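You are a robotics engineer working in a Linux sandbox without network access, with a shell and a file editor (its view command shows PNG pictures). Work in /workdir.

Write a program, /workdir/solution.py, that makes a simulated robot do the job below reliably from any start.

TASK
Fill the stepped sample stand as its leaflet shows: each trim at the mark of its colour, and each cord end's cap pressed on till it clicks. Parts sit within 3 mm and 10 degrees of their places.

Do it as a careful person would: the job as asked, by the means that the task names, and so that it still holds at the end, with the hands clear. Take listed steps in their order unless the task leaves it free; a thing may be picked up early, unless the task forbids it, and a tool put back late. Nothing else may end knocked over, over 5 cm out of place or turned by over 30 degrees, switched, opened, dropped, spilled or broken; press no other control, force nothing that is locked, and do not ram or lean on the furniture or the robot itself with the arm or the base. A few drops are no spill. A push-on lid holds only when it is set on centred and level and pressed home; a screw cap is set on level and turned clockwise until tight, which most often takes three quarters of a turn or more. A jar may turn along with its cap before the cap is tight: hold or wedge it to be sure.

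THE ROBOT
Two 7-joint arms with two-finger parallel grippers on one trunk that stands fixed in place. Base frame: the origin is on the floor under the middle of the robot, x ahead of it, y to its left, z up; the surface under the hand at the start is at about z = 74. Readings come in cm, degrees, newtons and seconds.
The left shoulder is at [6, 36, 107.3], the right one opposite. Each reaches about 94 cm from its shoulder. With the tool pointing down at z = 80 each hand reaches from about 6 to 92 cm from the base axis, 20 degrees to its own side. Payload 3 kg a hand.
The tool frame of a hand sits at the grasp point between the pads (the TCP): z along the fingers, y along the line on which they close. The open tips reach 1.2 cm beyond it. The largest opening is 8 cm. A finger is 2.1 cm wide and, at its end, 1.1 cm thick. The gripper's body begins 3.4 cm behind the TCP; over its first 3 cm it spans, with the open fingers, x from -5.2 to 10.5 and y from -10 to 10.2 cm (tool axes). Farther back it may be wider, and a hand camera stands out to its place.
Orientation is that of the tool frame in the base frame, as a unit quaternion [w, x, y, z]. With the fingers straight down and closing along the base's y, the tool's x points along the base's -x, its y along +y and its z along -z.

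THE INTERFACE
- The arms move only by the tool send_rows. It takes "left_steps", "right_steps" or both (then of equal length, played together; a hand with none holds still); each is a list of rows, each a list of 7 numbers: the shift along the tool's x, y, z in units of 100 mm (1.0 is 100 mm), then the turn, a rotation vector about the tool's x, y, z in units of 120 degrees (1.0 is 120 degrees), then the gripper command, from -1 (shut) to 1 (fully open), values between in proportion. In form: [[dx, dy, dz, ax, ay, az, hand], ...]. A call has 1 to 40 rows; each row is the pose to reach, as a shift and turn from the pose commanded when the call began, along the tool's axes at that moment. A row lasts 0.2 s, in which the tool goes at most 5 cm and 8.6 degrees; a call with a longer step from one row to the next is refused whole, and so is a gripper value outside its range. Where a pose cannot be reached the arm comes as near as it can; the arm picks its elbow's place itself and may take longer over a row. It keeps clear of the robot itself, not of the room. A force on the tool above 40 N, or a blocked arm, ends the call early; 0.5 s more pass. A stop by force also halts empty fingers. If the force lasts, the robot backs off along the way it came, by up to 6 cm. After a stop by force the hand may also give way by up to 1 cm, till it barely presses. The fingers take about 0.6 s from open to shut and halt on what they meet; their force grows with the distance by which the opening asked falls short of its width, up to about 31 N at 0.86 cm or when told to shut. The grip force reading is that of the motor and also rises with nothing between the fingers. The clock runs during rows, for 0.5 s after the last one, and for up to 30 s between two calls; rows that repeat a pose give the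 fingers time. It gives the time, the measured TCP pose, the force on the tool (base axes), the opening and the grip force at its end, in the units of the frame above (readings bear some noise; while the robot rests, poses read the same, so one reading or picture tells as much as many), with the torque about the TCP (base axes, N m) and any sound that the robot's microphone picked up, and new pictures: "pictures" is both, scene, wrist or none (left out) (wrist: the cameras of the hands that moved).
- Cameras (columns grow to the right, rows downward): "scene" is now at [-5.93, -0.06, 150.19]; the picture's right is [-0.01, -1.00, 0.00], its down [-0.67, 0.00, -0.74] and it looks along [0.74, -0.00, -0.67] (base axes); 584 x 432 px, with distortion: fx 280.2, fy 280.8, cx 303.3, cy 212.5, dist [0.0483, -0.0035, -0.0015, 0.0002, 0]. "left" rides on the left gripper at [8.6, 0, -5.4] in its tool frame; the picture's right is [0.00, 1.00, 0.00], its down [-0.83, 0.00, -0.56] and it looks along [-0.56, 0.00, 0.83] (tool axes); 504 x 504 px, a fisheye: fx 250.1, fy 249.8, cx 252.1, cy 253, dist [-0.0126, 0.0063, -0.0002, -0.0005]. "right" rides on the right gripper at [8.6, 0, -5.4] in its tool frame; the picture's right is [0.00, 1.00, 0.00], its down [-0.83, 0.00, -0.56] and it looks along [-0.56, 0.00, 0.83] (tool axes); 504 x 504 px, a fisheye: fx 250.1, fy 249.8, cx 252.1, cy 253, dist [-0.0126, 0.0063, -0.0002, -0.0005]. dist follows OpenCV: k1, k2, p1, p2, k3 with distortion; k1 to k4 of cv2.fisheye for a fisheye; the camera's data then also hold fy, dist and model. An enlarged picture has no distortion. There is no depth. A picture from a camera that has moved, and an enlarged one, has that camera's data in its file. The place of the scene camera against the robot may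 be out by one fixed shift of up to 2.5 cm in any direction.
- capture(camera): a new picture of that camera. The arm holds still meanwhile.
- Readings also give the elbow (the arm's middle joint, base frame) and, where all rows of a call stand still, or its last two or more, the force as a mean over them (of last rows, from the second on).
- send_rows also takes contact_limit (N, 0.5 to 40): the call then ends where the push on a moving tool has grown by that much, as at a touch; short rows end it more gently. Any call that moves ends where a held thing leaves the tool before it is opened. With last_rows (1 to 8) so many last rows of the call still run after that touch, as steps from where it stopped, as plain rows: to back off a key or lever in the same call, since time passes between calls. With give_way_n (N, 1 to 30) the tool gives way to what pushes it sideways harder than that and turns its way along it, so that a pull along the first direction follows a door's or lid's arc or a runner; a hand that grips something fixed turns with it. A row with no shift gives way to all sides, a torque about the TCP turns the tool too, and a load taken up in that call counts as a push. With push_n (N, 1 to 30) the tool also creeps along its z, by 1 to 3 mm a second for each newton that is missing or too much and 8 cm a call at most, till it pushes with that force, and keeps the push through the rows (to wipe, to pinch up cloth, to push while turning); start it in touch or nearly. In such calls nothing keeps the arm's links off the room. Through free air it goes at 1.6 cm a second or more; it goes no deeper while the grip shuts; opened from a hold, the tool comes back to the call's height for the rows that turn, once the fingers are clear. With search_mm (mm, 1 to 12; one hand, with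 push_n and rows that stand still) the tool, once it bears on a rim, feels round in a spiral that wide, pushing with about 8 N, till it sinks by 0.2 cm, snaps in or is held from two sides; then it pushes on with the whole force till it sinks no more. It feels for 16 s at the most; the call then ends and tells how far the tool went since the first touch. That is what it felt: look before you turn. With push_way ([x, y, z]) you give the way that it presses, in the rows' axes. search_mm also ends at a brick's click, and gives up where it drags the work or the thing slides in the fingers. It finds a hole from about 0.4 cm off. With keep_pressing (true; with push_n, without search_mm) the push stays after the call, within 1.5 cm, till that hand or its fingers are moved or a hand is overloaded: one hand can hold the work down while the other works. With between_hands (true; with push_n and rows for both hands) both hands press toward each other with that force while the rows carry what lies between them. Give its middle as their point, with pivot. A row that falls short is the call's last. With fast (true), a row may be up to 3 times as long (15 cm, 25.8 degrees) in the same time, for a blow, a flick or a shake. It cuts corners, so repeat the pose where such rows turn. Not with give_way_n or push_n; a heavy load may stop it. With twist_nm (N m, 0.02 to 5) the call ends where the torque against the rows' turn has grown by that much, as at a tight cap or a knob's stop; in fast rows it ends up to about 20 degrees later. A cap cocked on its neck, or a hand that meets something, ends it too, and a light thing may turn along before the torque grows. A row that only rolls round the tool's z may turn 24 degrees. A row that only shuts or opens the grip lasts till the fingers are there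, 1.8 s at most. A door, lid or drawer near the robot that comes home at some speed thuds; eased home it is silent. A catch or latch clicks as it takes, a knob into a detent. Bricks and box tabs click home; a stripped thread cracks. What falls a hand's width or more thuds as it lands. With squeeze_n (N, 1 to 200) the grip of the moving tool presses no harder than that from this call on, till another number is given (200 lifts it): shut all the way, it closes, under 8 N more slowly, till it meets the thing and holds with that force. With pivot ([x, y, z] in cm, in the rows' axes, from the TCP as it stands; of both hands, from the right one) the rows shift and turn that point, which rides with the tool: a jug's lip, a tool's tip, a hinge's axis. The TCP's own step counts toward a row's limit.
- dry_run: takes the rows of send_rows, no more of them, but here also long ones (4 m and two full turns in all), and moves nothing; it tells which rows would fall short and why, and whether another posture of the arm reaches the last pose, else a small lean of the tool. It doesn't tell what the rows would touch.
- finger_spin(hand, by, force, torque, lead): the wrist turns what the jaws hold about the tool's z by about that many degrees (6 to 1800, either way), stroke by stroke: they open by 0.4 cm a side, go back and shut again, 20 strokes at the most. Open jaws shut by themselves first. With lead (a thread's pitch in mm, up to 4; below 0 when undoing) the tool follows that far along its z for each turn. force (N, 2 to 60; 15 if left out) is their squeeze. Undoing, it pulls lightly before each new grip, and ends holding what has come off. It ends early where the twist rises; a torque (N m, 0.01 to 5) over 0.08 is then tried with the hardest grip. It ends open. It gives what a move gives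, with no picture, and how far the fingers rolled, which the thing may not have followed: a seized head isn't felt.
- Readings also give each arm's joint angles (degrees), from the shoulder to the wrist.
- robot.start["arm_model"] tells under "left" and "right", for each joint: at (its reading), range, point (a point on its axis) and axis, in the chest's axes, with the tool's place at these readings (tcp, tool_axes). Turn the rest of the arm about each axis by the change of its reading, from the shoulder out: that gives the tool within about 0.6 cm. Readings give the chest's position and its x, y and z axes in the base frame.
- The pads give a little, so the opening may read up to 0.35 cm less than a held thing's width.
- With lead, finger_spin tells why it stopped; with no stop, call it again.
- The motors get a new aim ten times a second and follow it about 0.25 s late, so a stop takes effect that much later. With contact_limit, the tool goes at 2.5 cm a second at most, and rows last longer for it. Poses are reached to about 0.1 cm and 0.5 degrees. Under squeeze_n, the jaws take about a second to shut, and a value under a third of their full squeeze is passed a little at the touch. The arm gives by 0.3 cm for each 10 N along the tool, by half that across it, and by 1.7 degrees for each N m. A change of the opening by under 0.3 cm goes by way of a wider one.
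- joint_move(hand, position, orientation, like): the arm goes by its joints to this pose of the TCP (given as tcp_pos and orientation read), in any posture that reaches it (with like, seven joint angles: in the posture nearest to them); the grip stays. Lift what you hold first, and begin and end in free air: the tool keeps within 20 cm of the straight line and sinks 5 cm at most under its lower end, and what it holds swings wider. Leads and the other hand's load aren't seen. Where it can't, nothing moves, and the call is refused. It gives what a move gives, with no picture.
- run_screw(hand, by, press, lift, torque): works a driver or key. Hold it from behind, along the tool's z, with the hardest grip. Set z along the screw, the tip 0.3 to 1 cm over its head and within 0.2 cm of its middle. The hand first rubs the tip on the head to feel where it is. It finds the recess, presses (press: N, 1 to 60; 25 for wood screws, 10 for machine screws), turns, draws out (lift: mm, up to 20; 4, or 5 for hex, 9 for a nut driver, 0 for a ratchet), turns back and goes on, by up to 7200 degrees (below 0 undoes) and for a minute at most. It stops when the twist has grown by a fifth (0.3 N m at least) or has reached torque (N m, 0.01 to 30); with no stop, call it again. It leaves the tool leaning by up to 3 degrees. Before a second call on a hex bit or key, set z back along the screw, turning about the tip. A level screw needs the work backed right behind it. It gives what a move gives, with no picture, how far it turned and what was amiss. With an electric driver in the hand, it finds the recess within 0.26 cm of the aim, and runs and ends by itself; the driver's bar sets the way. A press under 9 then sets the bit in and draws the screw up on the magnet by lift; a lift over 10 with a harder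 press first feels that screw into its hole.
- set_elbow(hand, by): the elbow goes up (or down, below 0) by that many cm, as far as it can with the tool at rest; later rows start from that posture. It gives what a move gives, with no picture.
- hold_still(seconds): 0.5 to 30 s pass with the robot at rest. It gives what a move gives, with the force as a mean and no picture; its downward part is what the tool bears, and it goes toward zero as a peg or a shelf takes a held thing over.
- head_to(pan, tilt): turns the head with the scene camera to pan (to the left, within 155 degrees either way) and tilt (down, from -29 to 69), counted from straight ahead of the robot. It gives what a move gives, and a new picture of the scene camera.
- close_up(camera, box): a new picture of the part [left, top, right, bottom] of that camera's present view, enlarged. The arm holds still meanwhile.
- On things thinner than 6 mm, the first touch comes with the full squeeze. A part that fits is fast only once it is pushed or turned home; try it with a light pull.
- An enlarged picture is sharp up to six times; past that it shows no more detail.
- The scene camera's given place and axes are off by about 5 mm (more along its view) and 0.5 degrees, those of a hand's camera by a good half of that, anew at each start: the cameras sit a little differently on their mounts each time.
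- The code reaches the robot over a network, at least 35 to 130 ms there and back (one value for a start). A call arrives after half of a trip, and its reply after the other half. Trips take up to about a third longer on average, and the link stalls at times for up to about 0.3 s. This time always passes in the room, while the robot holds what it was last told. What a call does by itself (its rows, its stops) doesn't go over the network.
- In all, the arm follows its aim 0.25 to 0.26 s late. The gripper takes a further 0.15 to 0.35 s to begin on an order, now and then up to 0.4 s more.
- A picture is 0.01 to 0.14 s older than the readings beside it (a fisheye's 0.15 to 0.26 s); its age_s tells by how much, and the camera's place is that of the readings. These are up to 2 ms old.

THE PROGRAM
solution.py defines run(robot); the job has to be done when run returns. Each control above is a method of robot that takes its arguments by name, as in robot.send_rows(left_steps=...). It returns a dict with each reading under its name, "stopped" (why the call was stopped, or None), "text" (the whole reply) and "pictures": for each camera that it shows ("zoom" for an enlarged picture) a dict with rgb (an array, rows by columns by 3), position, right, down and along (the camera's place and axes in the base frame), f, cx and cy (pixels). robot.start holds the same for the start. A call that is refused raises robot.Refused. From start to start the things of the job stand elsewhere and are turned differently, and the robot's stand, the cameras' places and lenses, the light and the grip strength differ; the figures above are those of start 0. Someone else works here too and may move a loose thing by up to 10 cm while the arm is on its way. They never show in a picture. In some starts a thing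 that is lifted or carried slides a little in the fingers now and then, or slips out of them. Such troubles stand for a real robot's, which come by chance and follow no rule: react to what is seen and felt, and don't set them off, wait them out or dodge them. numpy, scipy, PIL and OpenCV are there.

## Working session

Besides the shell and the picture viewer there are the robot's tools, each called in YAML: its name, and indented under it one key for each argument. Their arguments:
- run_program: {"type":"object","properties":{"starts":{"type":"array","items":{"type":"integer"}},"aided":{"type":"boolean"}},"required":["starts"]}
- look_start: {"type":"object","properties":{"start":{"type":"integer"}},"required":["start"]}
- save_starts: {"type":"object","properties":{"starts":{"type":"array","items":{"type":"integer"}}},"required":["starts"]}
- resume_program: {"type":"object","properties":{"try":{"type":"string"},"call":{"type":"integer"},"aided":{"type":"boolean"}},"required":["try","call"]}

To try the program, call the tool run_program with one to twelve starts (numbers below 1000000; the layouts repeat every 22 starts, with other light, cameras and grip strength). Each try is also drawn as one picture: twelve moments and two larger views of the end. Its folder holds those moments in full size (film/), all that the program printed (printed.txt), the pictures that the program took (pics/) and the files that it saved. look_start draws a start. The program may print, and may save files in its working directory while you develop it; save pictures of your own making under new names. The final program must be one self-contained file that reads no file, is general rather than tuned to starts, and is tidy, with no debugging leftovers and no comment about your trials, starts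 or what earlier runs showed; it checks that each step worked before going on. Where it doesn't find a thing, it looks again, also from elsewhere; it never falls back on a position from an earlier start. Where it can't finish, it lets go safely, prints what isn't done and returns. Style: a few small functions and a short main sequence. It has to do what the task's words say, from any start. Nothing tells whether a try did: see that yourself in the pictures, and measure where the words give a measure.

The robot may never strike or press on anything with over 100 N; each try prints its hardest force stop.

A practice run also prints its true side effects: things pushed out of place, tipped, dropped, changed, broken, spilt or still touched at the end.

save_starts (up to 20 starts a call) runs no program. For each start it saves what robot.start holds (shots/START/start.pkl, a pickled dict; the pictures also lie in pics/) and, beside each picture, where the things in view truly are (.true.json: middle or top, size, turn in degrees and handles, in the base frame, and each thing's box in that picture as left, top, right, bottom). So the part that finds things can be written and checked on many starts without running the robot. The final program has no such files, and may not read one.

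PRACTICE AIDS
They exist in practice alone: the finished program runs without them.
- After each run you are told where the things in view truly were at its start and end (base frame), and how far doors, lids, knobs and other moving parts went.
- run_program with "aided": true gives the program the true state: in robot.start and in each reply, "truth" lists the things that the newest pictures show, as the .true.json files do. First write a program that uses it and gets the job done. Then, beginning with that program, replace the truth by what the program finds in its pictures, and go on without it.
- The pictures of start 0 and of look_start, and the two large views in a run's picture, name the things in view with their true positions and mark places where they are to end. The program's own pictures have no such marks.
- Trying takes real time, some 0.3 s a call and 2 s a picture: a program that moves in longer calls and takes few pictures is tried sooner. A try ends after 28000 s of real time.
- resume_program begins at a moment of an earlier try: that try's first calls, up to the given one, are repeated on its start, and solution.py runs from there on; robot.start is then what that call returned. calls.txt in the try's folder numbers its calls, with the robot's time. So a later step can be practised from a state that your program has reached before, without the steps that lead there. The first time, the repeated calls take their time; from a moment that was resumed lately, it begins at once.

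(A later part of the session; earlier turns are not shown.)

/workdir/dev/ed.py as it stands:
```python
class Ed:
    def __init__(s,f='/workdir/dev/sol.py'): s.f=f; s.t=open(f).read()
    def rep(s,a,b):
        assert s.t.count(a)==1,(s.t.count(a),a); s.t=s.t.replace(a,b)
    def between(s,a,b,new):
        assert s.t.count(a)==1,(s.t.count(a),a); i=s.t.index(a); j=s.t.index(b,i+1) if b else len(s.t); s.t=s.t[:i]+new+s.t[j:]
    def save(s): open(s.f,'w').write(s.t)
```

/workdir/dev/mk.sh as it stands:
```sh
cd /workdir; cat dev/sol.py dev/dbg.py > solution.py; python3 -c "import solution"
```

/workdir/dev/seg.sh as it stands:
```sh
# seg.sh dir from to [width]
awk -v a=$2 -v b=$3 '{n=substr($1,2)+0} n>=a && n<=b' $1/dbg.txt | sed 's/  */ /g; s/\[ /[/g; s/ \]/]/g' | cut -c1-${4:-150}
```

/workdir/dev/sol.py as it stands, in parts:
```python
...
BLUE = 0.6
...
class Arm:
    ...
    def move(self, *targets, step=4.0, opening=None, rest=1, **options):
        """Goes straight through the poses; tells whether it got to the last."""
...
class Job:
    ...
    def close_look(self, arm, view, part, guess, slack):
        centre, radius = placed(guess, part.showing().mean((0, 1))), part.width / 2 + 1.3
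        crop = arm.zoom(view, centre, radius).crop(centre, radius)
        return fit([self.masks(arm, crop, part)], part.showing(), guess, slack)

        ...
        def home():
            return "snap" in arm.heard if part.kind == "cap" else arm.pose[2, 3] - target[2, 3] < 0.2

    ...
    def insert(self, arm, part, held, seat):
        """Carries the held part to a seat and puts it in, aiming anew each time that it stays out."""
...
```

View /workdir/start0/pics/000_scene.png

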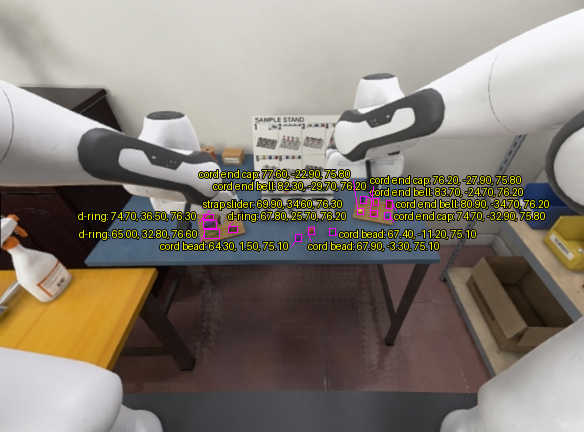

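```bash
cd /workdir; python3 dev/summ.py 'runs/025_*' | cut -c1-200 | head -50; for d in runs/025_*; do echo == $d; grep -h "LOWER\| stand \[" $d/dbg.txt | sed 's/  */ /g; s/\[ /[/g; s/ \]/]/g' | awk '/stand/{ if (match($0,/\[[^]]*\]/)) {s=substr($0,RSTART+1,RLENGTH-2); split(s,a," "); if (a[1]^2+a[2]^2>0.02) print prev"\n   ->"$0 } } /LOWER/{prev=$0}' | cut -c1-130 | head -12; done
```

```text
== runs/025_start35
== runs/025_start36
== runs/025_start37
== runs/025_start38
== runs/025_start39
== runs/025_start40Traceback (most recent call last):
  File "/workdir/dev/summ.py", line 6, in <module>
    ls=open(d+'/dbg.txt').read().splitlines(); n=s=0; ev=[]; part=''
       ~~~~^^^^^^^^^^^^^^
FileNotFoundError: [Errno 2] No such file or directory: 'runs/025_start35/dbg.txt'
grep: runs/025_start35/dbg.txt: No such file or directory
grep: runs/025_start36/dbg.txt: No such file or directory
grep: runs/025_start37/dbg.txt: No such file or directory
grep: runs/025_start38/dbg.txt: No such file or directory
grep: runs/025_start39/dbg.txt: No such file or directory
grep: runs/025_start40/dbg.txt: No such file or directory
```

```bash
cd /workdir; ls runs/025_start35; for d in runs/023_* runs/028_*; do echo == $d; grep -h "LOWER\| stand \[" $d/dbg.txt | sed 's/  */ /g; s/\[ /[/g; s/ \]/]/g' | awk '/stand/{ if (match($0,/\[[^]]*\]/)) {s=substr($0,RSTART+1,RLENGTH-2); split(s,a," "); if (a[1]^2+a[2]^2>0.04) print prev"\n   ->"$0 } } /LOWER/{prev=$0}' | cut -c1-110 | head -6; done
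```

```text
calls.txt
film.png
printed.txt
solution.py
== runs/023_start23
== runs/023_start24
== runs/023_start25
== runs/023_start26
== runs/023_start27
#92 LOWER green D-ring True [-0.38 0.27 -0.12] F [-1.2 -0.9 8.7] [': [-0.32, 0.33, -0.05]'] [55 86 -47 54 26 1
   ->#97 stand [-0.22 0.36 -0.] -0.66 13
#142 LOWER red D-ring True [-0.51 0.18 -0.12] F [0.9 -0.3 7.2] ['h: [-0.5, 0.23, -0.03]'] [24 72 -8 52 -14 23 
   ->#147 stand [-0.32 0.05 -0.01] 0.07 11
== runs/023_start28
== runs/023_start29
== runs/023_start30
#188 LOWER blue D-ring True [-0.73 -0.56 -0.01] F [9.3 -1.5 7.4] [' [-0.79, -0.54, -0.04]'] [28 77 -13 46 -56 
   ->#193 stand [-0.5 -0.3 0.01] -0.89 10
== runs/023_start31
== runs/023_start32
== runs/023_start33
== runs/023_start34
#188 LOWER blue D-ring True [-0.45 -0.17 -0.03] F [0. -1.1 1.5] [': [-0.41, -0.2, -0.04]'] [27 79 -11 43 -50 1
   ->#193 stand [-0.33 -0.09 -0.] -0.53 11
== runs/028_start2
#220 LOWER blue D-ring True [-0.32 0.02 -0.03] F [-11.2 -3.9 9.3] [': [-0.32, 0.02, -0.02]'] [19 81 9 38 -71 2
   ->#225 stand [-0.24 -0.03 0.01] -0.30 11
== runs/028_start3
== runs/028_start4
== runs/028_start5
== runs/028_start6
== runs/028_start7
== runs/028_start8
#465 LOWER red D-ring True [-0.33 0.07 -0.28] F [-8. 0.3 9.7] ['h: [-0.27, 0.2, -0.15]'] [8 77 23 45 -56 32 -1
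   ->#470 stand [-0.22 0.04 -0.] 0.52 11
#629 LOWER yellow slider True [-0.27 0. -0.05] F [7.8 12.2 8.7] [': [-0.21, -0.01, -0.1]'] [26 76 7 46 -75 29 
   ->#634 stand [-0.14 0.21 0.] 0.06 12
== runs/028_start9
```

```bash
cd /workdir; sh dev/seg.sh runs/023_start27 80 97 190; echo; sh dev/seg.sh runs/023_start27 134 147 190; echo; sh dev/seg.sh runs/023_start30 180 193 190;  echo; sh dev/seg.sh runs/023_start34 180 193 190
```

```text
#81 guard True [0.05 0.06 -0.07]
#82 guard True [-0.11 -0.03 0.05]
#83 grip 4.88 [71.47 35.59 77.4] F [-0.4 0.1 -0.7] [-25 53 21 119 -16 -32 -198]
#87 stand [-0.04 -0.04 0.03] 0.19 6
#88 held green D-ring sc 0.90 d [-0.03 -0.03 0.] [-0.2 1.7 -0.1] at [83.46 -6.51 79.04] gap 4.88
#88 true [-0. 0.01 0.16] tilt 1 yaw 0.0
#90 guard True [0.1 -0.01 -0.09]
#91 stop left row 10 (left hand): F limit [] [82.82 -6.66 79.97] F [0. -0.1 -0.7] gap 4.88
#92 guard True [-0.3 0.35 -0.37]
#92 LOWER green D-ring True [-0.38 0.27 -0.12] F [-1.2 -0.9 8.7] [': [-0.32, 0.33, -0.05]'] [55 86 -47 54 26 10 -142]
#97 stand [-0.22 0.36 -0.] -0.66 13

#137 stand [0.01 -0.02 0.03] -0.59 4
#138 held red D-ring sc 0.91 d [-0.01 0.02 0.] [0. -1.2 -0.1] at [88.75 6.76 81.15] gap 3.41
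#138 true [0.08 0.04 0.17] tilt 3 yaw -1.0
#140 guard True [0.03 0.08 0.07]
#141 stop left row 13 (left hand): F limit [] [88.73 6.58 81.49] F [-1.2 0.3 -1.] gap 3.41
#142 guard True [-0.47 0.19 -0.4]
#142 LOWER red D-ring True [-0.51 0.18 -0.12] F [0.9 -0.3 7.2] ['h: [-0.5, 0.23, -0.03]'] [24 72 -8 52 -14 23 -144]
#147 stand [-0.32 0.05 -0.01] 0.07 11

#183 stand NOT SEEN
#184 held blue D-ring sc 0.93 d [-0.01 0. -0.] [-0. 0.3 -0.2] at [88.59 -0.61 80.83] gap 4.08
#184 true [-0. 0.01 0.24] tilt 1 yaw 0.0
#186 guard True [-0.05 0.06 -0.01]
#187 stop right row 11 (right hand): F limit [] [88.42 -0.65 81.64] F [-0.9 -0.3 -0.1] gap 4.08
#188 guard True [-0.79 -0.55 -0.58]
#188 LOWER blue D-ring True [-0.73 -0.56 -0.01] F [9.3 -1.5 7.4] [' [-0.79, -0.54, -0.04]'] [28 77 -13 46 -56 15 -98]
#190 OFF right [-0.29 0.31 -0.71] [0.31 -0.51 -0.36] [28 71 -12 52 -56 15 -99] []
#193 stand [-0.5 -0.3 0.01] -0.89 10

#183 stand NOT SEEN
#184 held blue D-ring sc 0.93 d [0. 0.03 0.] [0.1 0.2 0.] at [88.79 -0.3 80.79] gap 4.12
#184 true [0. -0.01 0.18] tilt 2 yaw 0.0
#186 guard True [-0. -0.02 0.]
#187 stop right row 11 (right hand): F limit [] [88.34 -0.45 81.72] F [-0.2 0.1 -0.2] gap 4.12
#188 stop right row 3 (right hand): it sank and bears again, or is held from two sides; cmd is now the measured one [] [87.88 -0.7 81.07] F [0. -1.1 1.5] gap 4.12
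#188 LOWER blue D-ring True [-0.45 -0.17 -0.03] F [0. -1.1 1.5] [': [-0.41, -0.2, -0.04]'] [27 79 -11 43 -50 18 -104]
#193 stand [-0.33 -0.09 -0.] -0.53 11
```

```bash
cd /workdir; python3 dev/summ.py 'runs/023_*' | cut -c1-260 | tail -40
```

```text
     #306 blue D-ring held sc 0.86 d [ 0.02 -0.08 -0.  ] [-0.4 -1.6 -0.1] true [ 0.01 0.02 -0.14] tilt 1 yaw 0.0
     #343 stand NOT SEEN
     #683 NOTE []
023_start29 lowers 24 searches 5 #616 end t 957.6 real 1427
     #181 stand NOT SEEN
     #366 red cap held sc 0.90 d [0.01 0.05 0.  ] [-0.  0. -0.] true [ 0.08 -0.04 0.4 ] tilt 3 yaw 18.0
     #370 red cap stuck [ 0.07 -0.02 -0.34]
     #379 red cap stuck [ 0.12  0.09 -0.13]
     #388 red cap stuck [ 0.03  0.04 -0.06]
     #397 red cap stuck [-0.04 -0.01 -0.04]
     #406 red cap stuck [0.19 0.12 0.  ]
     #415 red cap stuck [ 0.05  0.01 -0.01]
     #421 shift TROUBLE it does not go in
     #616 NOTE []
023_start30 lowers 18 searches 3 #527 end t 831.6 real 1281
     #183 stand NOT SEEN
     #193 stand [-0.5 -0.3 0.01] -0.89 10
023_start31 lowers 18 searches 3 #780 end t 998.8 real 1572
     #111 stand NOT SEEN
     #182 stand NOT SEEN
     #435 orange bead held sc 0.78 d [ 0.07  0.06 -0.  ] [-0.2 -0.  -0. ] true [-0.03 0.07 0.15] tilt 1 yaw -47.0
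     #448 look green bead sc 0.00 d [-0.06 -0.01 0. ] [0. 0. 0.] at [66.09 
     #448 shift TROUBLE it is no longer where it was
     #524 look red cap sc 0.28 d [0. 0.01 0. ] [ 0. 0. -0.] at [77.11 14.04
     #528 look blue cap sc 0.59 d [ 0.04 -0. 0. ] [0. 0. 0.] at [77.14 9.3 
     #780 NOTE []
023_start32 lowers 18 searches 4 #522 end t 831.0 real 1263
     #135 stand NOT SEEN
     #182 stand NOT SEEN
023_start33 lowers 17 searches 3 #502 end t 762.2 real 1204
     #67 stand NOT SEEN
     #160 stand NOT SEEN
023_start34 lowers 18 searches 2 #549 end t 848.9 real 1286
     #183 stand NOT SEEN
     #363 shift TROUBLE the fingers did not get round it
     #416 red cap held sc 0.93 d [-0.03  0.09  0.  ] [-0.1 -0.  -0. ] true [ 0.12 -0.02 0.38] tilt 2 yaw 27.0
     #549 NOTE []
grip err D-ring [ 0.01 -0.   -0.  ]±[0.05 0.05 0.06]; slider [ 0.    0.01 -0.01]±[0.05 0.05 0.05]; bell [-0.    0.01 -0.01]±[0.05 0.06 0.05]; cap [ 0.01  0.01 -0.01]±[0.06 0.04 0.05]; bead [0.   0.01 0.02]±[0.05 0.05 0.08]
lower D-ring [-0.08 -0.   -0.06  0.21]±[0.13 0.1  0.09]; slider [-0.06 -0.01 -0.06  0.19]±[0.06 0.04 0.05]; bell [-0.04 -0.03 -0.08  0.17]±[0.09 0.07 0.07]; cap [ 0.04  0.03 -0.2   0.  ]±[0.04 0.04 0.05]; bead [ 0.01 -0.01  0.02  0.  ]±[0.04 0.03 0.04]
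held true-fit D-ring [0.06 0.02 0.17]±[0.06 0.04 0.08]; slider [0.05 0.03 0.12]±[0.05 0.05 0.05]; bell [0.04 0.01 0.2 ]±[0.07 0.06 0.04]; cap [ 0.06 -0.01  0.21]±[0.06 0.05 0.08]; bead [-0.    0.03  0.08]±[0.06 0.05 0.06]
```

```bash
cd /workdir; python3 -c "
from PIL import Image
im=Image.open('runs/025_start36/film.png'); print(im.size)"; cat runs/025_start36/printed.txt | tail -5; ls runs/028_start9 | head -20; df -h . | tail -1
```

```text
(1280, 1000)
calls.txt
dbg.txt
film
film.png
ins.pkl
pics
printed.txt
rec.pkl
solution.py
tiles0.jpg
tiles1.jpg
tiles2.jpg
tiles3.jpg
/dev/vda        252G  4.4G   77G   6% /
```

View /workdir/runs/025_start36/film.png

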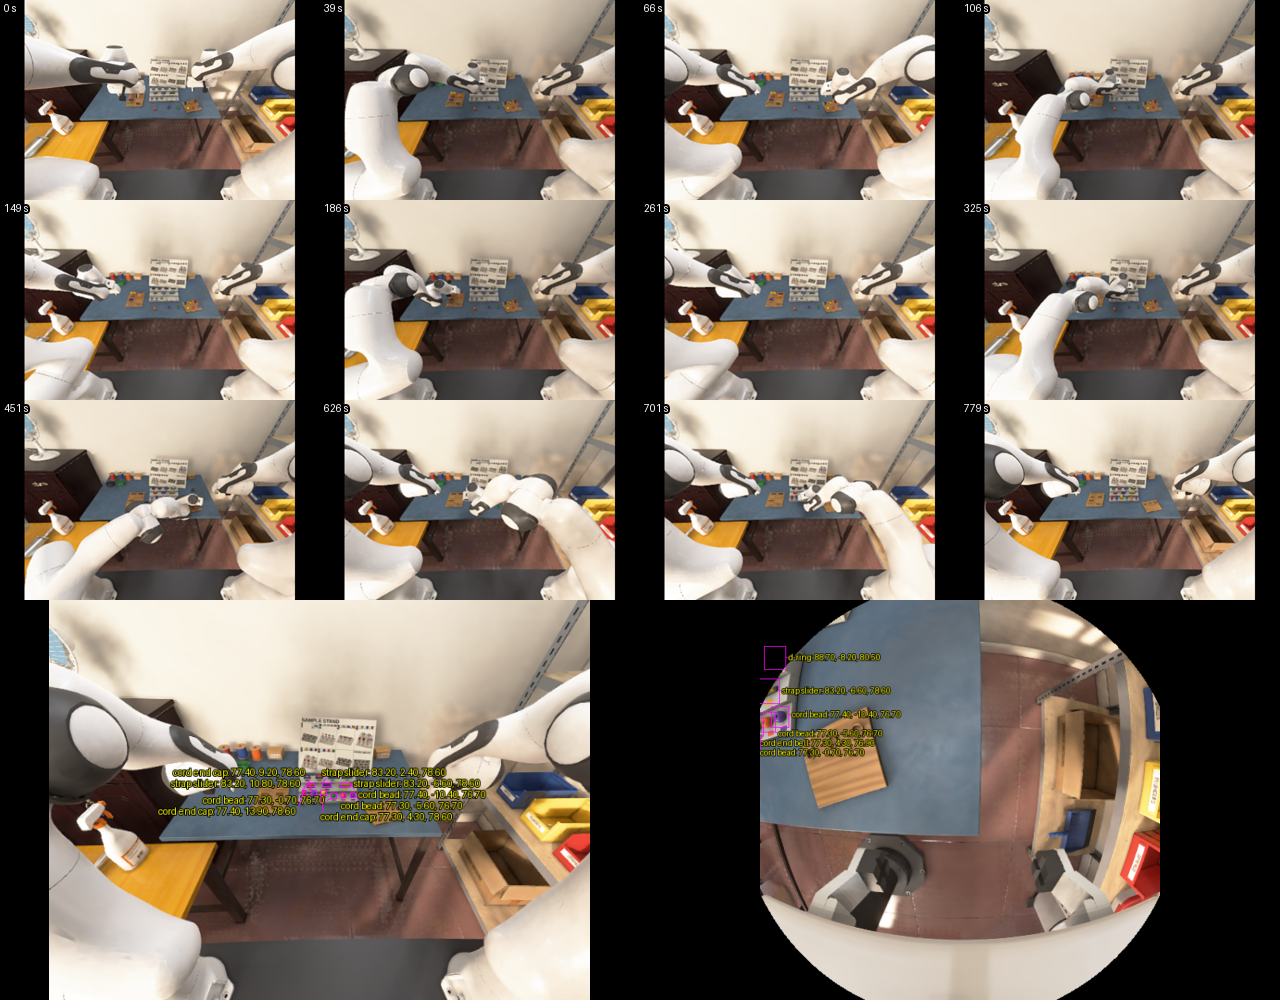

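```bash
cd /workdir; cat > dev/tsearch.py <<'E'
import sys,glob,re,numpy as np
np.set_printoptions(precision=2,suppress=True,linewidth=200)
vec=lambda s:np.array([float(v) for v in s.replace(',',' ').split()])
rows=[];tot={}
for d in sorted(sum([glob.glob(p) for p in sys.argv[1:]],[])):
    try: ls=open(d+'/dbg.txt').read().splitlines()
    except Exception: continue
    for i,l in enumerate(ls):
        if 'LOWER' in l:
            kind=l.split()[3]; tot[kind]=tot.get(kind,0)+1
            m=re.search(r"\['[^\[]*\[(.*?)\]'\]",l)
            if m and kind!='cap':
                e=vec(re.search(r'(?:True|False) \[(.*?)\]',l)[1]); s=vec(m[1])
                st=[vec(re.search(r'\[(.*?)\]',k)[1]) for k in ls[i:i+8] if ' stand [' in k]
                stop=[k for k in ls[i-3:i] if 'F limit' in k]
                z=vec(re.findall(r'\[(.*?)\]',stop[0])[1]) if stop else None
                zf=[k for k in ls[i-1:i] if ' stop ' in k]
                held=[k for k in ls[i-12:i] if ' held ' in k]
                rows.append((kind,d[5:],l.split()[2],'True' in l,(e-s)[:2],s,st[0][:2] if st else None,vec(re.findall(r'\[(.*?)\]',held[-1])[1]) if held else None, re.search(r'row (\d+)',stop[0])[1] if stop else ''))
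for r in sorted(rows,key=lambda r:r[0]): print(*r)
print(tot)
E
python3 dev/tsearch.py 'runs/023_*' 'runs/028_*' | sed 's/  */ /g; s/\[ /[/g; s/ \]/]/g' | cut -c1-120 | head -80
```

```text
D-ring 023_start23 black True [-0.03 0.01] [-0.03 0.12 -0.12] [-0.04 0.02] [89.08 12.84 81.07] 14
D-ring 023_start23 green True [-0.03 -0.04] [-0.19 0.21 -0.09] [-0.13 0.13] [-0.4 1.3 -0.3] 12
D-ring 023_start24 green True [0.02 0.] [-0.22 -0.18 -0.02] [-0.08 -0.06] [88.22 -8.32 81.16] 9
D-ring 023_start24 black True [-0.09 0.06] [-0.15 0.13 -0.02] [-0.06 0.01] [88.86 12.89 81.11] 14
D-ring 023_start24 blue True [0.04 -0.1] [-0.13 0.1 -0.65] [-0. -0.06] [83.29 2.4 79.54] 14
D-ring 023_start25 black True [0.04 0.04] [-0.2 0.04 -0.75] [0. 0.08] [89.15 12.79 81.17] 12
D-ring 023_start25 green True [0.05 -0.06] [-0.09 0.05 -0.62] [-0.01 0.02] [83. -6.6 79.49] 11
D-ring 023_start25 blue True [0.02 0.04] [-0.03 -0.03 -0.6] [0.01 0.06] [83.53 2.37 79.56] 8
D-ring 023_start25 blue True [0. 0.04] [-0.09 -0.03 -0.56] [0.03 0.03] [88.32 -0.7 81.04] 13
D-ring 023_start26 black True [-0.05 -0.03] [0.18 0.08 -0.09] [0.05 0.13] [89.31 12.83 81.05] 14
D-ring 023_start26 green True [-0.03 -0.02] [-0.01 0.06 -0.59] [0.01 0.03] [83.04 -6.52 79.56] 13
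D-ring 023_start26 green True [0.02 0.01] [-0.08 -0.22 -0.71] [0.04 -0.11] [88.94 -8.24 81.08] 10
D-ring 023_start26 blue True [-0.04 -0.01] [-0.04 0.01 -0.59] [-0.01 0.07] [83.64 2.43 79.45] 15
D-ring 023_start27 black True [0.18 -0.02] [-0.33 -0.07 -0.71] [-0.03 0.1] [89.18 12.73 81.17] 9
D-ring 023_start27 green True [-0.06 -0.06] [-0.32 0.33 -0.05] [-0.22 0.36] [-0.2 1.7 -0.1] 10
D-ring 023_start27 red True [-0.01 -0.05] [-0.5 0.23 -0.03] [-0.32 0.05] [0. -1.2 -0.1] 13
D-ring 023_start28 black True [-0.01 -0.06] [-0.16 0.16 -0.1] [0.04 0.13] [0.2 -0.2 0.6] 14
D-ring 023_start28 red True [0.1 0.01] [-0.12 0.07 -0.72] [-0.05 -0.03] [88.92 6.57 81.15] 13
D-ring 023_start28 blue True [0.01 0.03] [-0.09 -0.06 -0.64] [-0.03 -0.] [88.4 -0.45 81.07] 10
D-ring 023_start29 black True [0.15 -0.02] [-0.21 0.15 -0.85] [0.02 0.07] [89.15 12.81 81.03] 12
D-ring 023_start29 blue True [0.07 0.01] [-0.03 0. -0.63] [0.02 0.02] [88.39 -0.68 81.06] 11
D-ring 023_start30 green True [-0.02 -0.03] [-0.03 0.1 -0.6] [-0.01 -0.03] [83. -6.55 79.5] 12
D-ring 023_start30 black True [-0.03 0.08] [-0.1 -0.05 -0.59] [-0.02 -0.01] [89.03 12.79 81.1] 14
D-ring 023_start30 blue True [0.07 -0.04] [-0.1 0.06 -0.62] [-0.01 -0.05] [83.47 2.37 79.54] 12
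D-ring 023_start30 blue True [0.06 -0.02] [-0.79 -0.54 -0.04] [-0.5 -0.3] [-0. 0.3 -0.2] 11
D-ring 023_start31 black True [0.14 0.03] [-0.23 -0.01 -0.73] [-0.05 0.08] [89.1 12.79 81.14] 13
D-ring 023_start31 blue True [-0.04 -0.05] [-0.02 -0.01 -0.57] [-0. 0.01] [83.48 2.44 79.5] 14
D-ring 023_start31 blue True [0.04 0.11] [-0.08 -0.04 -0.61] [-0. -0.04] [88.42 -0.58 81.19] 11
D-ring 023_start32 green True [0.16 0.] [-0.28 -0.06 -0.71] [0.02 -0.] [82.81 -6.68 79.63] 13
D-ring 023_start32 blue True [0.04 0.11] [-0.09 -0.05 -0.72] [0. -0.02] [83.6 2.4 79.5] 12
D-ring 023_start32 blue True [0.01 -0.05] [-0.02 0. -0.57] [0.01 0.01] [88.34 -0.7 81.24] 11
D-ring 023_start33 red True [0.01 -0.02] [-0.1 0.03 -0.62] [-0.03 -0.04] [88.87 6.41 81.24] 15
D-ring 023_start33 blue True [0.06 0.07] [-0.14 -0.09 -0.65] [0.01 0.04] [88.32 -0.64 81.08] 12
D-ring 023_start34 green True [0. -0.09] [-0.16 0.03 -0.64] [-0.02 -0.02] [82.86 -6.6 79.56] 13
D-ring 023_start34 red True [0. 0.07] [-0.08 -0.08 -0.63] [-0.04 -0.06] [88.87 6.51 81.26] 17
D-ring 023_start34 blue True [-0.01 -0.11] [-0.1 0.07 -0.61] [-0.03 -0.02] [83.55 2.39 79.57] 12
D-ring 023_start34 blue True [-0.04 0.03] [-0.41 -0.2 -0.04] [-0.33 -0.09] [87.88 -0.7 81.07] 11
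D-ring 028_start2 green True [-0.07 0.02] [0.13 -0.1 -0.11] [0.05 -0.12] [88.58 -8.28 81.18] 12
D-ring 028_start2 blue True [0. 0.] [-0.32 0.02 -0.02] [-0.24 -0.03] [-0.2 -0.2 -0.] 11
D-ring 028_start3 red True [0.12 -0.02] [-0.24 0.02 -0.76] [-0.03 -0.05] [88.84 6.46 81.09] 15
D-ring 028_start4 black True [0.04 0.08] [-0.04 0. -0.61] [0.05 0.01] [89.16 12.81 81.14] 14
D-ring 028_start4 blue True [0.05 -0.03] [-0.1 0.04 -0.7] [0. 0.03] [88.4 -0.66 81.23] 10
D-ring 028_start5 green True [0.07 -0.01] [-0.15 0.02 -0.75] [-0.04 -0.04] [82.89 -6.57 79.48] 12
D-ring 028_start5 red True [-0.01 0.01] [-0.08 -0.13 -0.71] [-0.08 -0.08] [88.85 6.46 81.14] 15
D-ring 028_start5 blue True [0.02 0.13] [-0.05 -0.05 -0.62] [-0.01 0.04] [83.21 2.46 79.59] 12
D-ring 028_start7 red True [0.09 0.04] [0.07 -0.06 -0.02] [0.1 0.16] [88.85 6.32 81.16] 13
D-ring 028_start8 green True [-0.06 0.] [-0.11 0.04 -0.01] [-0.03 -0.01] [88.67 -8.19 81.08] 13
D-ring 028_start8 red True [-0.06 -0.13] [-0.27 0.2 -0.15] [-0.22 0.04] [-0.3 -0.5 0.] 14
D-ring 028_start9 black True [0. -0.01] [-0.13 0.15 -0.76] [0.03 -0.03] [89.01 12.85 81.12] 13
D-ring 028_start9 green True [0.03 -0.02] [-0.03 -0.03 -0.57] [-0.03 -0.03] [88.81 -8.21 81.29] 12
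bead 023_start32 orange True [0.09 -0.05] [-0.09 0.06 -1.34] [0.03 0.02] [77.62 -5.66 77.88] 11
bead 028_start4 green True [0.02 -0.05] [-0.11 0.05 -0.01] [0.01 -0.] [77.35 -0.77 77.78] 16
bead 028_start6 purple True [0.04 -0.03] [-0.13 0.03 -0.01] [0. 0.] [77.03 -10.51 77.75] 13
bead 028_start8 orange True [0.12 -0.07] [-0.14 0.1 -0.02] [0.02 0.1] [76.9 -5.35 77.82] 14
bell 023_start23 blue True [0. 0.06] [-0.33 -0.08 0.04] [0.03 -0.03] [77.13 9.27 78.41] 14
bell 023_start24 blue True [-0.05 0.01] [-0.17 -0.12 -0.49] [-0.05 0.03] [77.29 9.26 78.21] 13
bell 023_start25 blue True [0.02 0.11] [-0.08 -0.05 -0.53] [0.05 0.02] [77.53 9.38 78.28] 13
bell 023_start26 red True [0.06 0.07] [-0.1 -0.13 -0.59] [-0.02 -0.03] [77.54 14.12 78.27] 9
bell 023_start28 red True [0.03 0.05] [-0.1 -0.05 -0.51] [0.04 0.04] [77.34 14.14 78.35] 14
bell 023_start28 yellow True [0.03 0.02] [0.14 -0.15 -0.76] [0. 0.03] [0.1 0.6 0.] 15
bell 023_start29 red True [0.02 0.04] [-0.11 -0.21 -0.01] [0. -0.08] [77.34 13.85 78.29] 14
bell 023_start30 blue True [-0.02 0.04] [-0.08 -0.24 0.01] [-0.04 -0.19] [76.9 8.71 78.28] 15
bell 023_start30 red True [0.06 0.03] [-0.17 -0.09 0.02] [-0. -0.] [76.5 13.52 78.23] 12
bell 023_start32 blue True [-0.03 -0.04] [-0.02 -0.11 -0.01] [0.02 -0.09] [77.63 9.08 78.15] 17
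bell 023_start32 yellow True [0.02 0.05] [-0.04 -0.13 -0.01] [-0.01 -0.08] [77.03 4.24 78.33] 14
bell 023_start33 blue True [0.03 0.05] [0.18 0.12 -0.48] [0.08 0.14] [77.87 9.35 78.23] 14
bell 023_start33 yellow True [0.04 0.05] [-0.13 -0.21 -0.48] [-0.04 -0.04] [77.1 4.28 78.29] 11
bell 028_start2 red True [-0.02 -0.02] [-0.15 -0.18 0.01] [-0.03 -0.1] [76.89 13.84 78.27] 18
bell 028_start3 blue False [0.06 0.06] [0.05 0.03 -0.51] [-0.01 -0.03] [77.38 9.27 78.73] 11
bell 028_start4 blue True [0.13 0.04] [-0.14 -0.03 -0.59] [0.02 -0.03] [77.64 9.13 78.32] 11
bell 028_start5 blue True [0. -0.01] [-0.08 -0.06 -0.49] [-0.05 0.07] [77.78 9.16 78.19] 15
bell 028_start6 red True [0.07 0.11] [-0.13 -0.08 -0.56] [0.01 0.01] [77.39 13.98 78.27] 11
bell 028_start6 yellow True [0.03 0.02] [-0.08 -0.14 -0.02] [-0.02 -0.07] [77.65 4.23 78.22] 15
bell 028_start6 blue True [0.01 0.05] [-0.11 -0.05 -0.52] [-0. -0.01] [77.23 9.16 78.39] 15
bell 028_start7 red True [0.03 0.] [-0.2 -0.09 0.02] [-0.01 0.01] [76.85 13.89 78.36] 14
bell 028_start7 blue True [0.03 0.02] [-0.06 -0.21 0.02] [-0. 0.01] [77.04 8.99 78.36] 11
bell 028_start8 blue True [-0.01 0.03] [-0.07 -0.02 -0.51] [0.02 -0.01] [77.36 9.46 78.25] 17
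bell 028_start8 red True [0.02 0.02] [-0.07 -0.08 -0.5] [-0.02 0.03] [77.07 14.24 78.35] 19
bell 028_start9 red True [0.05 -0.01] [-0.23 -0.1 0.01] [-0.03 -0.04] [77.05 13.88 78.33] 16
slider 023_start23 yellow True [-0.04 -0.01] [0.06 0.09 -0.01] [-0.02 -0.] [82.93 -6.44 79.91] 13
```

```bash
cd /workdir; python3 - <<'E'
import sys; sys.path.insert(0,'dev')
from ed import Ed
e=Ed()
e.rep('''        if not home():
            arm.move(arm.aim, rest=2, push_n=20 if part.kind == "cap" else 12, search_mm=3.5, push_way=down)
''','''        for search in ({}, {"search_mm": 3.5}):
            if not home():
                arm.move(arm.aim, rest=5, push_n=20 if part.kind == "cap" else 11, push_way=down, **search)
''')
e.rep('''"""Lowers the held part to a pose of the hand, feeling round if it lands on a rim; tells whether it is in."""''',
'''"""Lowers the held part to a pose of the hand; at a rim it pushes, then feels round. Tells whether it is in."""''')
e.rep('''        frame, score = self.close_look(arm, view, part, arm.pose @ held, (0.3, 0.05, sag, 1, 4 if part.flat else 1, 1))
''','''        lean = 4 if part.flat and not part.stranded else 1
        frame, score = self.close_look(arm, view, part, arm.pose @ held, (0.3, 0.05, sag, 1, lean, 1))
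''')
e.rep('BLUE = 0.6\n','')
e.rep('np.maximum(blue - red, 0) * BLUE','0.6 * np.maximum(blue - red, 0)')
e.save()
E
sh dev/mk.sh; cat > dev/clean.sh <<'E'
# drop bulky pictures of older runs
cd /workdir; for d in runs/*; do case $d in runs/$1_*) ;; *) rm -rf $d/pics;; esac; done
E
```

```text
(no output)
```

run_program:
  starts: [27,30,34,23]

```text
start 27: the program ran to its end; ended at 1116 s after 739 calls; force stops 0; side effects: none; picture: runs/029_start27/film.png
truly, at the start (base frame, cm): d-ring middle [69.6, 28.2, 76.2], turned -107.0 degrees; d-ring middle [81.7, 32.5, 76.3], turned -107.0 degrees; d-ring middle [84.5, 23.8, 76.4], turned -107.0 degrees; d-ring middle [71.7, 35.5, 76.6], turned -107.0 degrees; strap slider middle [79.6, 25.3, 76.3], turned -107.0 degrees; strap slider middle [76.7, 34.0, 76.3], turned -107.0 degrees; strap slider middle [86.7, 31.1, 76.3], turned -107.0 degrees; cord end bell middle [71.6, -27.8, 76.2], turned -77.0 degrees; cord end bell middle [69.3, -17.7, 76.2], turned -77.0 degrees; cord end bell middle [70.4, -22.7, 76.2], turned -77.0 degrees; cord bead middle [70.6, -6.4, 75.1], turned -76.0 degrees; cord bead middle [70.3, 15.0, 75.1], turned -64.0 degrees; cord bead middle [69.5, 3.4, 75.1], turned -53.0 degrees; cord end cap middle [64.2, -24.2, 75.8], turned -77.0 degrees; cord end cap middle [65.4, -29.2, 75.8], turned -77.0 degrees; cord end cap middle [63.0, -19.1, 75.8], turned -77.0 degrees
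truly, at the end (base frame, cm): d-ring middle [88.7, 12.8, 80.1], turned -90.0 degrees; d-ring middle [88.7, 6.4, 80.2], turned -90.0 degrees; d-ring middle [88.7, -0.6, 80.3], turned -91.0 degrees; d-ring middle [88.7, -8.1, 80.5], turned -90.0 degrees; strap slider middle [83.3, 10.9, 78.6], turned -90.0 degrees; strap slider middle [83.2, 2.5, 78.6], turned -90.0 degrees; strap slider middle [83.2, -6.6, 78.6], turned -90.0 degrees; cord end bell middle [77.4, 14.1, 76.9], turned -67.0 degrees; cord end bell middle [77.4, 9.3, 76.9], turned 4.0 degrees; cord end bell middle [77.3, 4.5, 76.9], turned -63.0 degrees; cord bead middle [77.4, -0.8, 76.7], turned -48.0 degrees; cord bead middle [77.3, -5.5, 76.7], turned -72.0 degrees; cord bead middle [77.4, -10.4, 76.7], turned -53.0 degrees; cord end cap middle [77.4, 14.1, 78.6], turned -79.0 degrees; cord end cap middle [77.4, 9.3, 78.6], turned -122.0 degrees; cord end cap middle [77.3, 4.5, 78.6], turned -83.0 degrees
blue bell: stopped in row 7 (right hand): the held thing left the tool; the commanded pose is now the measured one
red cap: it is no longer where it was
green bead: it slipped out

start 30: the program ran to its end; ended at 1278 s after 755 calls; force stops 0; side effects: none; picture: runs/029_start30/film.png
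truly, at the start (base frame, cm): d-ring middle [69.0, 25.3, 76.2], turned -80.0 degrees; d-ring middle [77.9, 34.7, 76.3], turned -80.0 degrees; d-ring middle [84.4, 28.1, 76.4], turned -80.0 degrees; d-ring middle [67.6, 32.8, 76.6], turned -80.0 degrees; strap slider middle [79.2, 27.2, 76.3], turned -80.0 degrees; strap slider middle [72.8, 33.7, 76.3], turned -80.0 degrees; strap slider middle [83.0, 35.6, 76.3], turned -80.0 degrees; cord end bell middle [85.7, -30.6, 76.2], turned -62.0 degrees; cord end bell middle [80.8, -21.4, 76.2], turned -62.0 degrees; cord end bell middle [83.3, -26.0, 76.2], turned -62.0 degrees; cord bead middle [63.0, -0.5, 75.1], turned -62.0 degrees; cord bead middle [71.3, 17.5, 75.1], turned -96.0 degrees; cord bead middle [69.8, -2.1, 75.1], turned -89.0 degrees; cord end cap middle [77.6, -29.0, 75.8], turned -62.0 degrees; cord end cap middle [80.0, -33.6, 75.8], turned -62.0 degrees; cord end cap middle [75.2, -24.4, 75.8], turned -62.0 degrees
truly, at the end (base frame, cm): d-ring middle [88.7, 12.8, 80.1], turned -90.0 degrees; d-ring middle [83.0, 7.1, 77.4], turned -170.0 degrees; d-ring middle [88.7, -0.6, 80.3], turned -90.0 degrees; d-ring middle [88.7, -8.2, 80.5], turned -89.0 degrees; strap slider middle [83.3, 10.8, 78.6], turned -90.0 degrees; strap slider middle [83.3, 2.4, 78.6], turned -90.0 degrees; strap slider middle [83.2, -6.7, 78.6], turned -90.0 degrees; cord end bell middle [77.3, 14.0, 76.9], turned -29.0 degrees; cord end bell middle [77.3, 9.2, 76.9], turned -62.0 degrees; cord end bell middle [77.4, 4.4, 76.9], turned -47.0 degrees; cord bead middle [77.3, -0.8, 76.7], turned -47.0 degrees; cord bead middle [77.3, -5.6, 76.7], turned -77.0 degrees; cord bead middle [77.3, -10.5, 76.7], turned -91.0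 degrees; cord end cap middle [77.3, 14.0, 78.6], turned -45.0 degrees; cord end cap middle [77.3, 9.2, 78.6], turned -62.0 degrees; cord end cap middle [77.4, 4.4, 78.6], turned -62.0 degrees
red D-ring: stopped in row 11 (left hand): the held thing left the tool; the commanded pose is now the measured one
red D-ring: the fingers did not get round it
red D-ring: no hand can get at it
red D-ring: no hand can get at it
red D-ring: no hand can get at it
red D-ring: no hand can get at it
red D-ring: no hand can get at it
red D-ring: no hand can get at it
abort

start 34: the program ran to its end; ended at 814 s after 522 calls; force stops 0; side effects: none; picture: runs/029_start34/film.png
truly, at the start (base frame, cm): d-ring middle [68.6, 30.3, 76.2], turned -95.0 degrees; d-ring middle [79.7, 36.9, 76.3], turned -95.0 degrees; d-ring middle [84.1, 28.9, 76.4], turned -95.0 degrees; d-ring middle [69.3, 37.9, 76.6], turned -95.0 degrees; strap slider middle [78.9, 29.3, 76.3], turned -95.0 degrees; strap slider middle [74.5, 37.4, 76.3], turned -95.0 degrees; strap slider middle [84.8, 36.4, 76.3], turned -95.0 degrees; cord end bell middle [84.4, -32.6, 76.2], turned -85.0 degrees; cord end bell middle [83.5, -22.2, 76.2], turned -85.0 degrees; cord end bell middle [84.0, -27.4, 76.2], turned -85.0 degrees; cord bead middle [71.3, -16.5, 75.1], turned -104.0 degrees; cord bead middle [69.6, -2.3, 75.1], turned -70.0 degrees; cord bead middle [66.4, 8.0, 75.1], turned -63.0 degrees; cord end cap middle [77.6, -27.9, 75.8], turned -85.0 degrees; cord end cap middle [78.0, -33.1, 75.8], turned -85.0 degrees; cord end cap middle [77.2, -22.7, 75.8], turned -85.0 degrees
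truly, at the end (base frame, cm): d-ring middle [88.7, 12.8, 80.1], turned -91.0 degrees; d-ring middle [88.7, 6.5, 80.2], turned -90.0 degrees; d-ring middle [88.7, -0.5, 80.3], turned -90.0 degrees; d-ring middle [88.6, -8.1, 80.5], turned -90.0 degrees; strap slider middle [83.2, 10.9, 78.6], turned -91.0 degrees; strap slider middle [83.2, 2.5, 78.6], turned -90.0 degrees; strap slider middle [83.2, -6.5, 78.6], turned -90.0 degrees; cord end bell middle [77.3, 14.2, 76.9], turned -48.0 degrees; cord end bell middle [77.3, 9.4, 76.9], turned -86.0 degrees; cord end bell middle [77.3, 4.6, 76.9], turned -56.0 degrees; cord bead middle [77.3, -0.6, 76.7], turned -81.0 degrees; cord bead middle [77.2, -5.5, 76.7], turned -78.0 degrees; cord bead middle [77.3, -10.3, 76.7], turned -64.0 degrees; cord end cap middle [77.3, 14.2, 78.6], turned -79.0 degrees; cord end cap middle [77.3, 9.4, 78.6], turned -88.0 degrees; cord end cap middle [77.3, 4.6, 78.6], turned -87.0 degrees

start 23: the program ran to its end; ended at 1059 s after 643 calls; force stops 0; side effects: none; picture: runs/029_start23/film.png
truly, at the start (base frame, cm): d-ring middle [67.9, 31.9, 76.2], turned -103.0 degrees; d-ring middle [79.8, 36.9, 76.3], turned -103.0 degrees; d-ring middle [83.1, 28.3, 76.4], turned -103.0 degrees; d-ring middle [69.7, 39.3, 76.6], turned -103.0 degrees; strap slider middle [78.1, 29.5, 76.3], turned -103.0 degrees; strap slider middle [74.8, 38.1, 76.3], turned -103.0 degrees; strap slider middle [84.9, 35.7, 76.3], turned -103.0 degrees; cord end bell middle [77.6, -31.5, 76.2], turned -83.0 degrees; cord end bell middle [76.3, -21.2, 76.2], turned -83.0 degrees; cord end bell middle [76.9, -26.4, 76.2], turned -83.0 degrees; cord bead middle [62.3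, 5.5, 75.1], turned -104.0 degrees; cord bead middle [65.0, 12.2, 75.1], turned -71.0 degrees; cord bead middle [66.9, -4.5, 75.1], turned -93.0 degrees; cord end cap middle [70.6, -27.2, 75.8], turned -83.0 degrees; cord end cap middle [71.2, -32.3, 75.8], turned -83.0 degrees; cord end cap middle [69.9, -22.0, 75.8], turned -83.0 degrees
truly, at the end (base frame, cm): d-ring middle [88.8, 12.8, 80.1], turned -90.0 degrees; d-ring middle [88.7, 6.4, 80.2], turned -90.0 degrees; d-ring middle [88.7, -8.2, 80.5], turned -90.0 degrees; strap slider middle [83.2, 10.8, 78.6], turned -89.0 degrees; strap slider middle [83.2, 2.4, 78.6], turned -90.0 degrees; strap slider middle [83.2, -6.6, 78.6], turned -90.0 degrees; cord end bell middle [77.3, 14.0, 76.9], turned -54.0 degrees; cord end bell middle [77.3, 9.2, 76.9], turned -61.0 degrees; cord end bell middle [77.3, 4.4, 76.9], turned -112.0 degrees; cord bead middle [77.3, -0.8, 76.7], turned -90.0 degrees; cord bead middle [77.3, -5.7, 76.7], turned -56.0 degrees; cord bead middle [77.3, -10.4, 76.7], turned -79.0 degrees; cord end cap middle [77.3, 14.0, 78.6], turned -70.0 degrees; cord end cap middle [77.3, 9.2, 78.6], turned -85.0 degrees; cord end cap middle [77.3, 4.4, 78.6], turned -87.0 degrees; cord end board middle [73.7, -26.8, 74.7], turned -83.0 degrees
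blue D-ring: stopped in row 7 (right hand): the held thing left the tool; the commanded pose is now the measured one
blue D-ring: no hand can get at it
blue D-ring: no hand can get at it
blue D-ring: no hand can get at it
blue D-ring: no hand can get at it
blue D-ring: no hand can get at it
blue D-ring: no hand can get at it
abort
```

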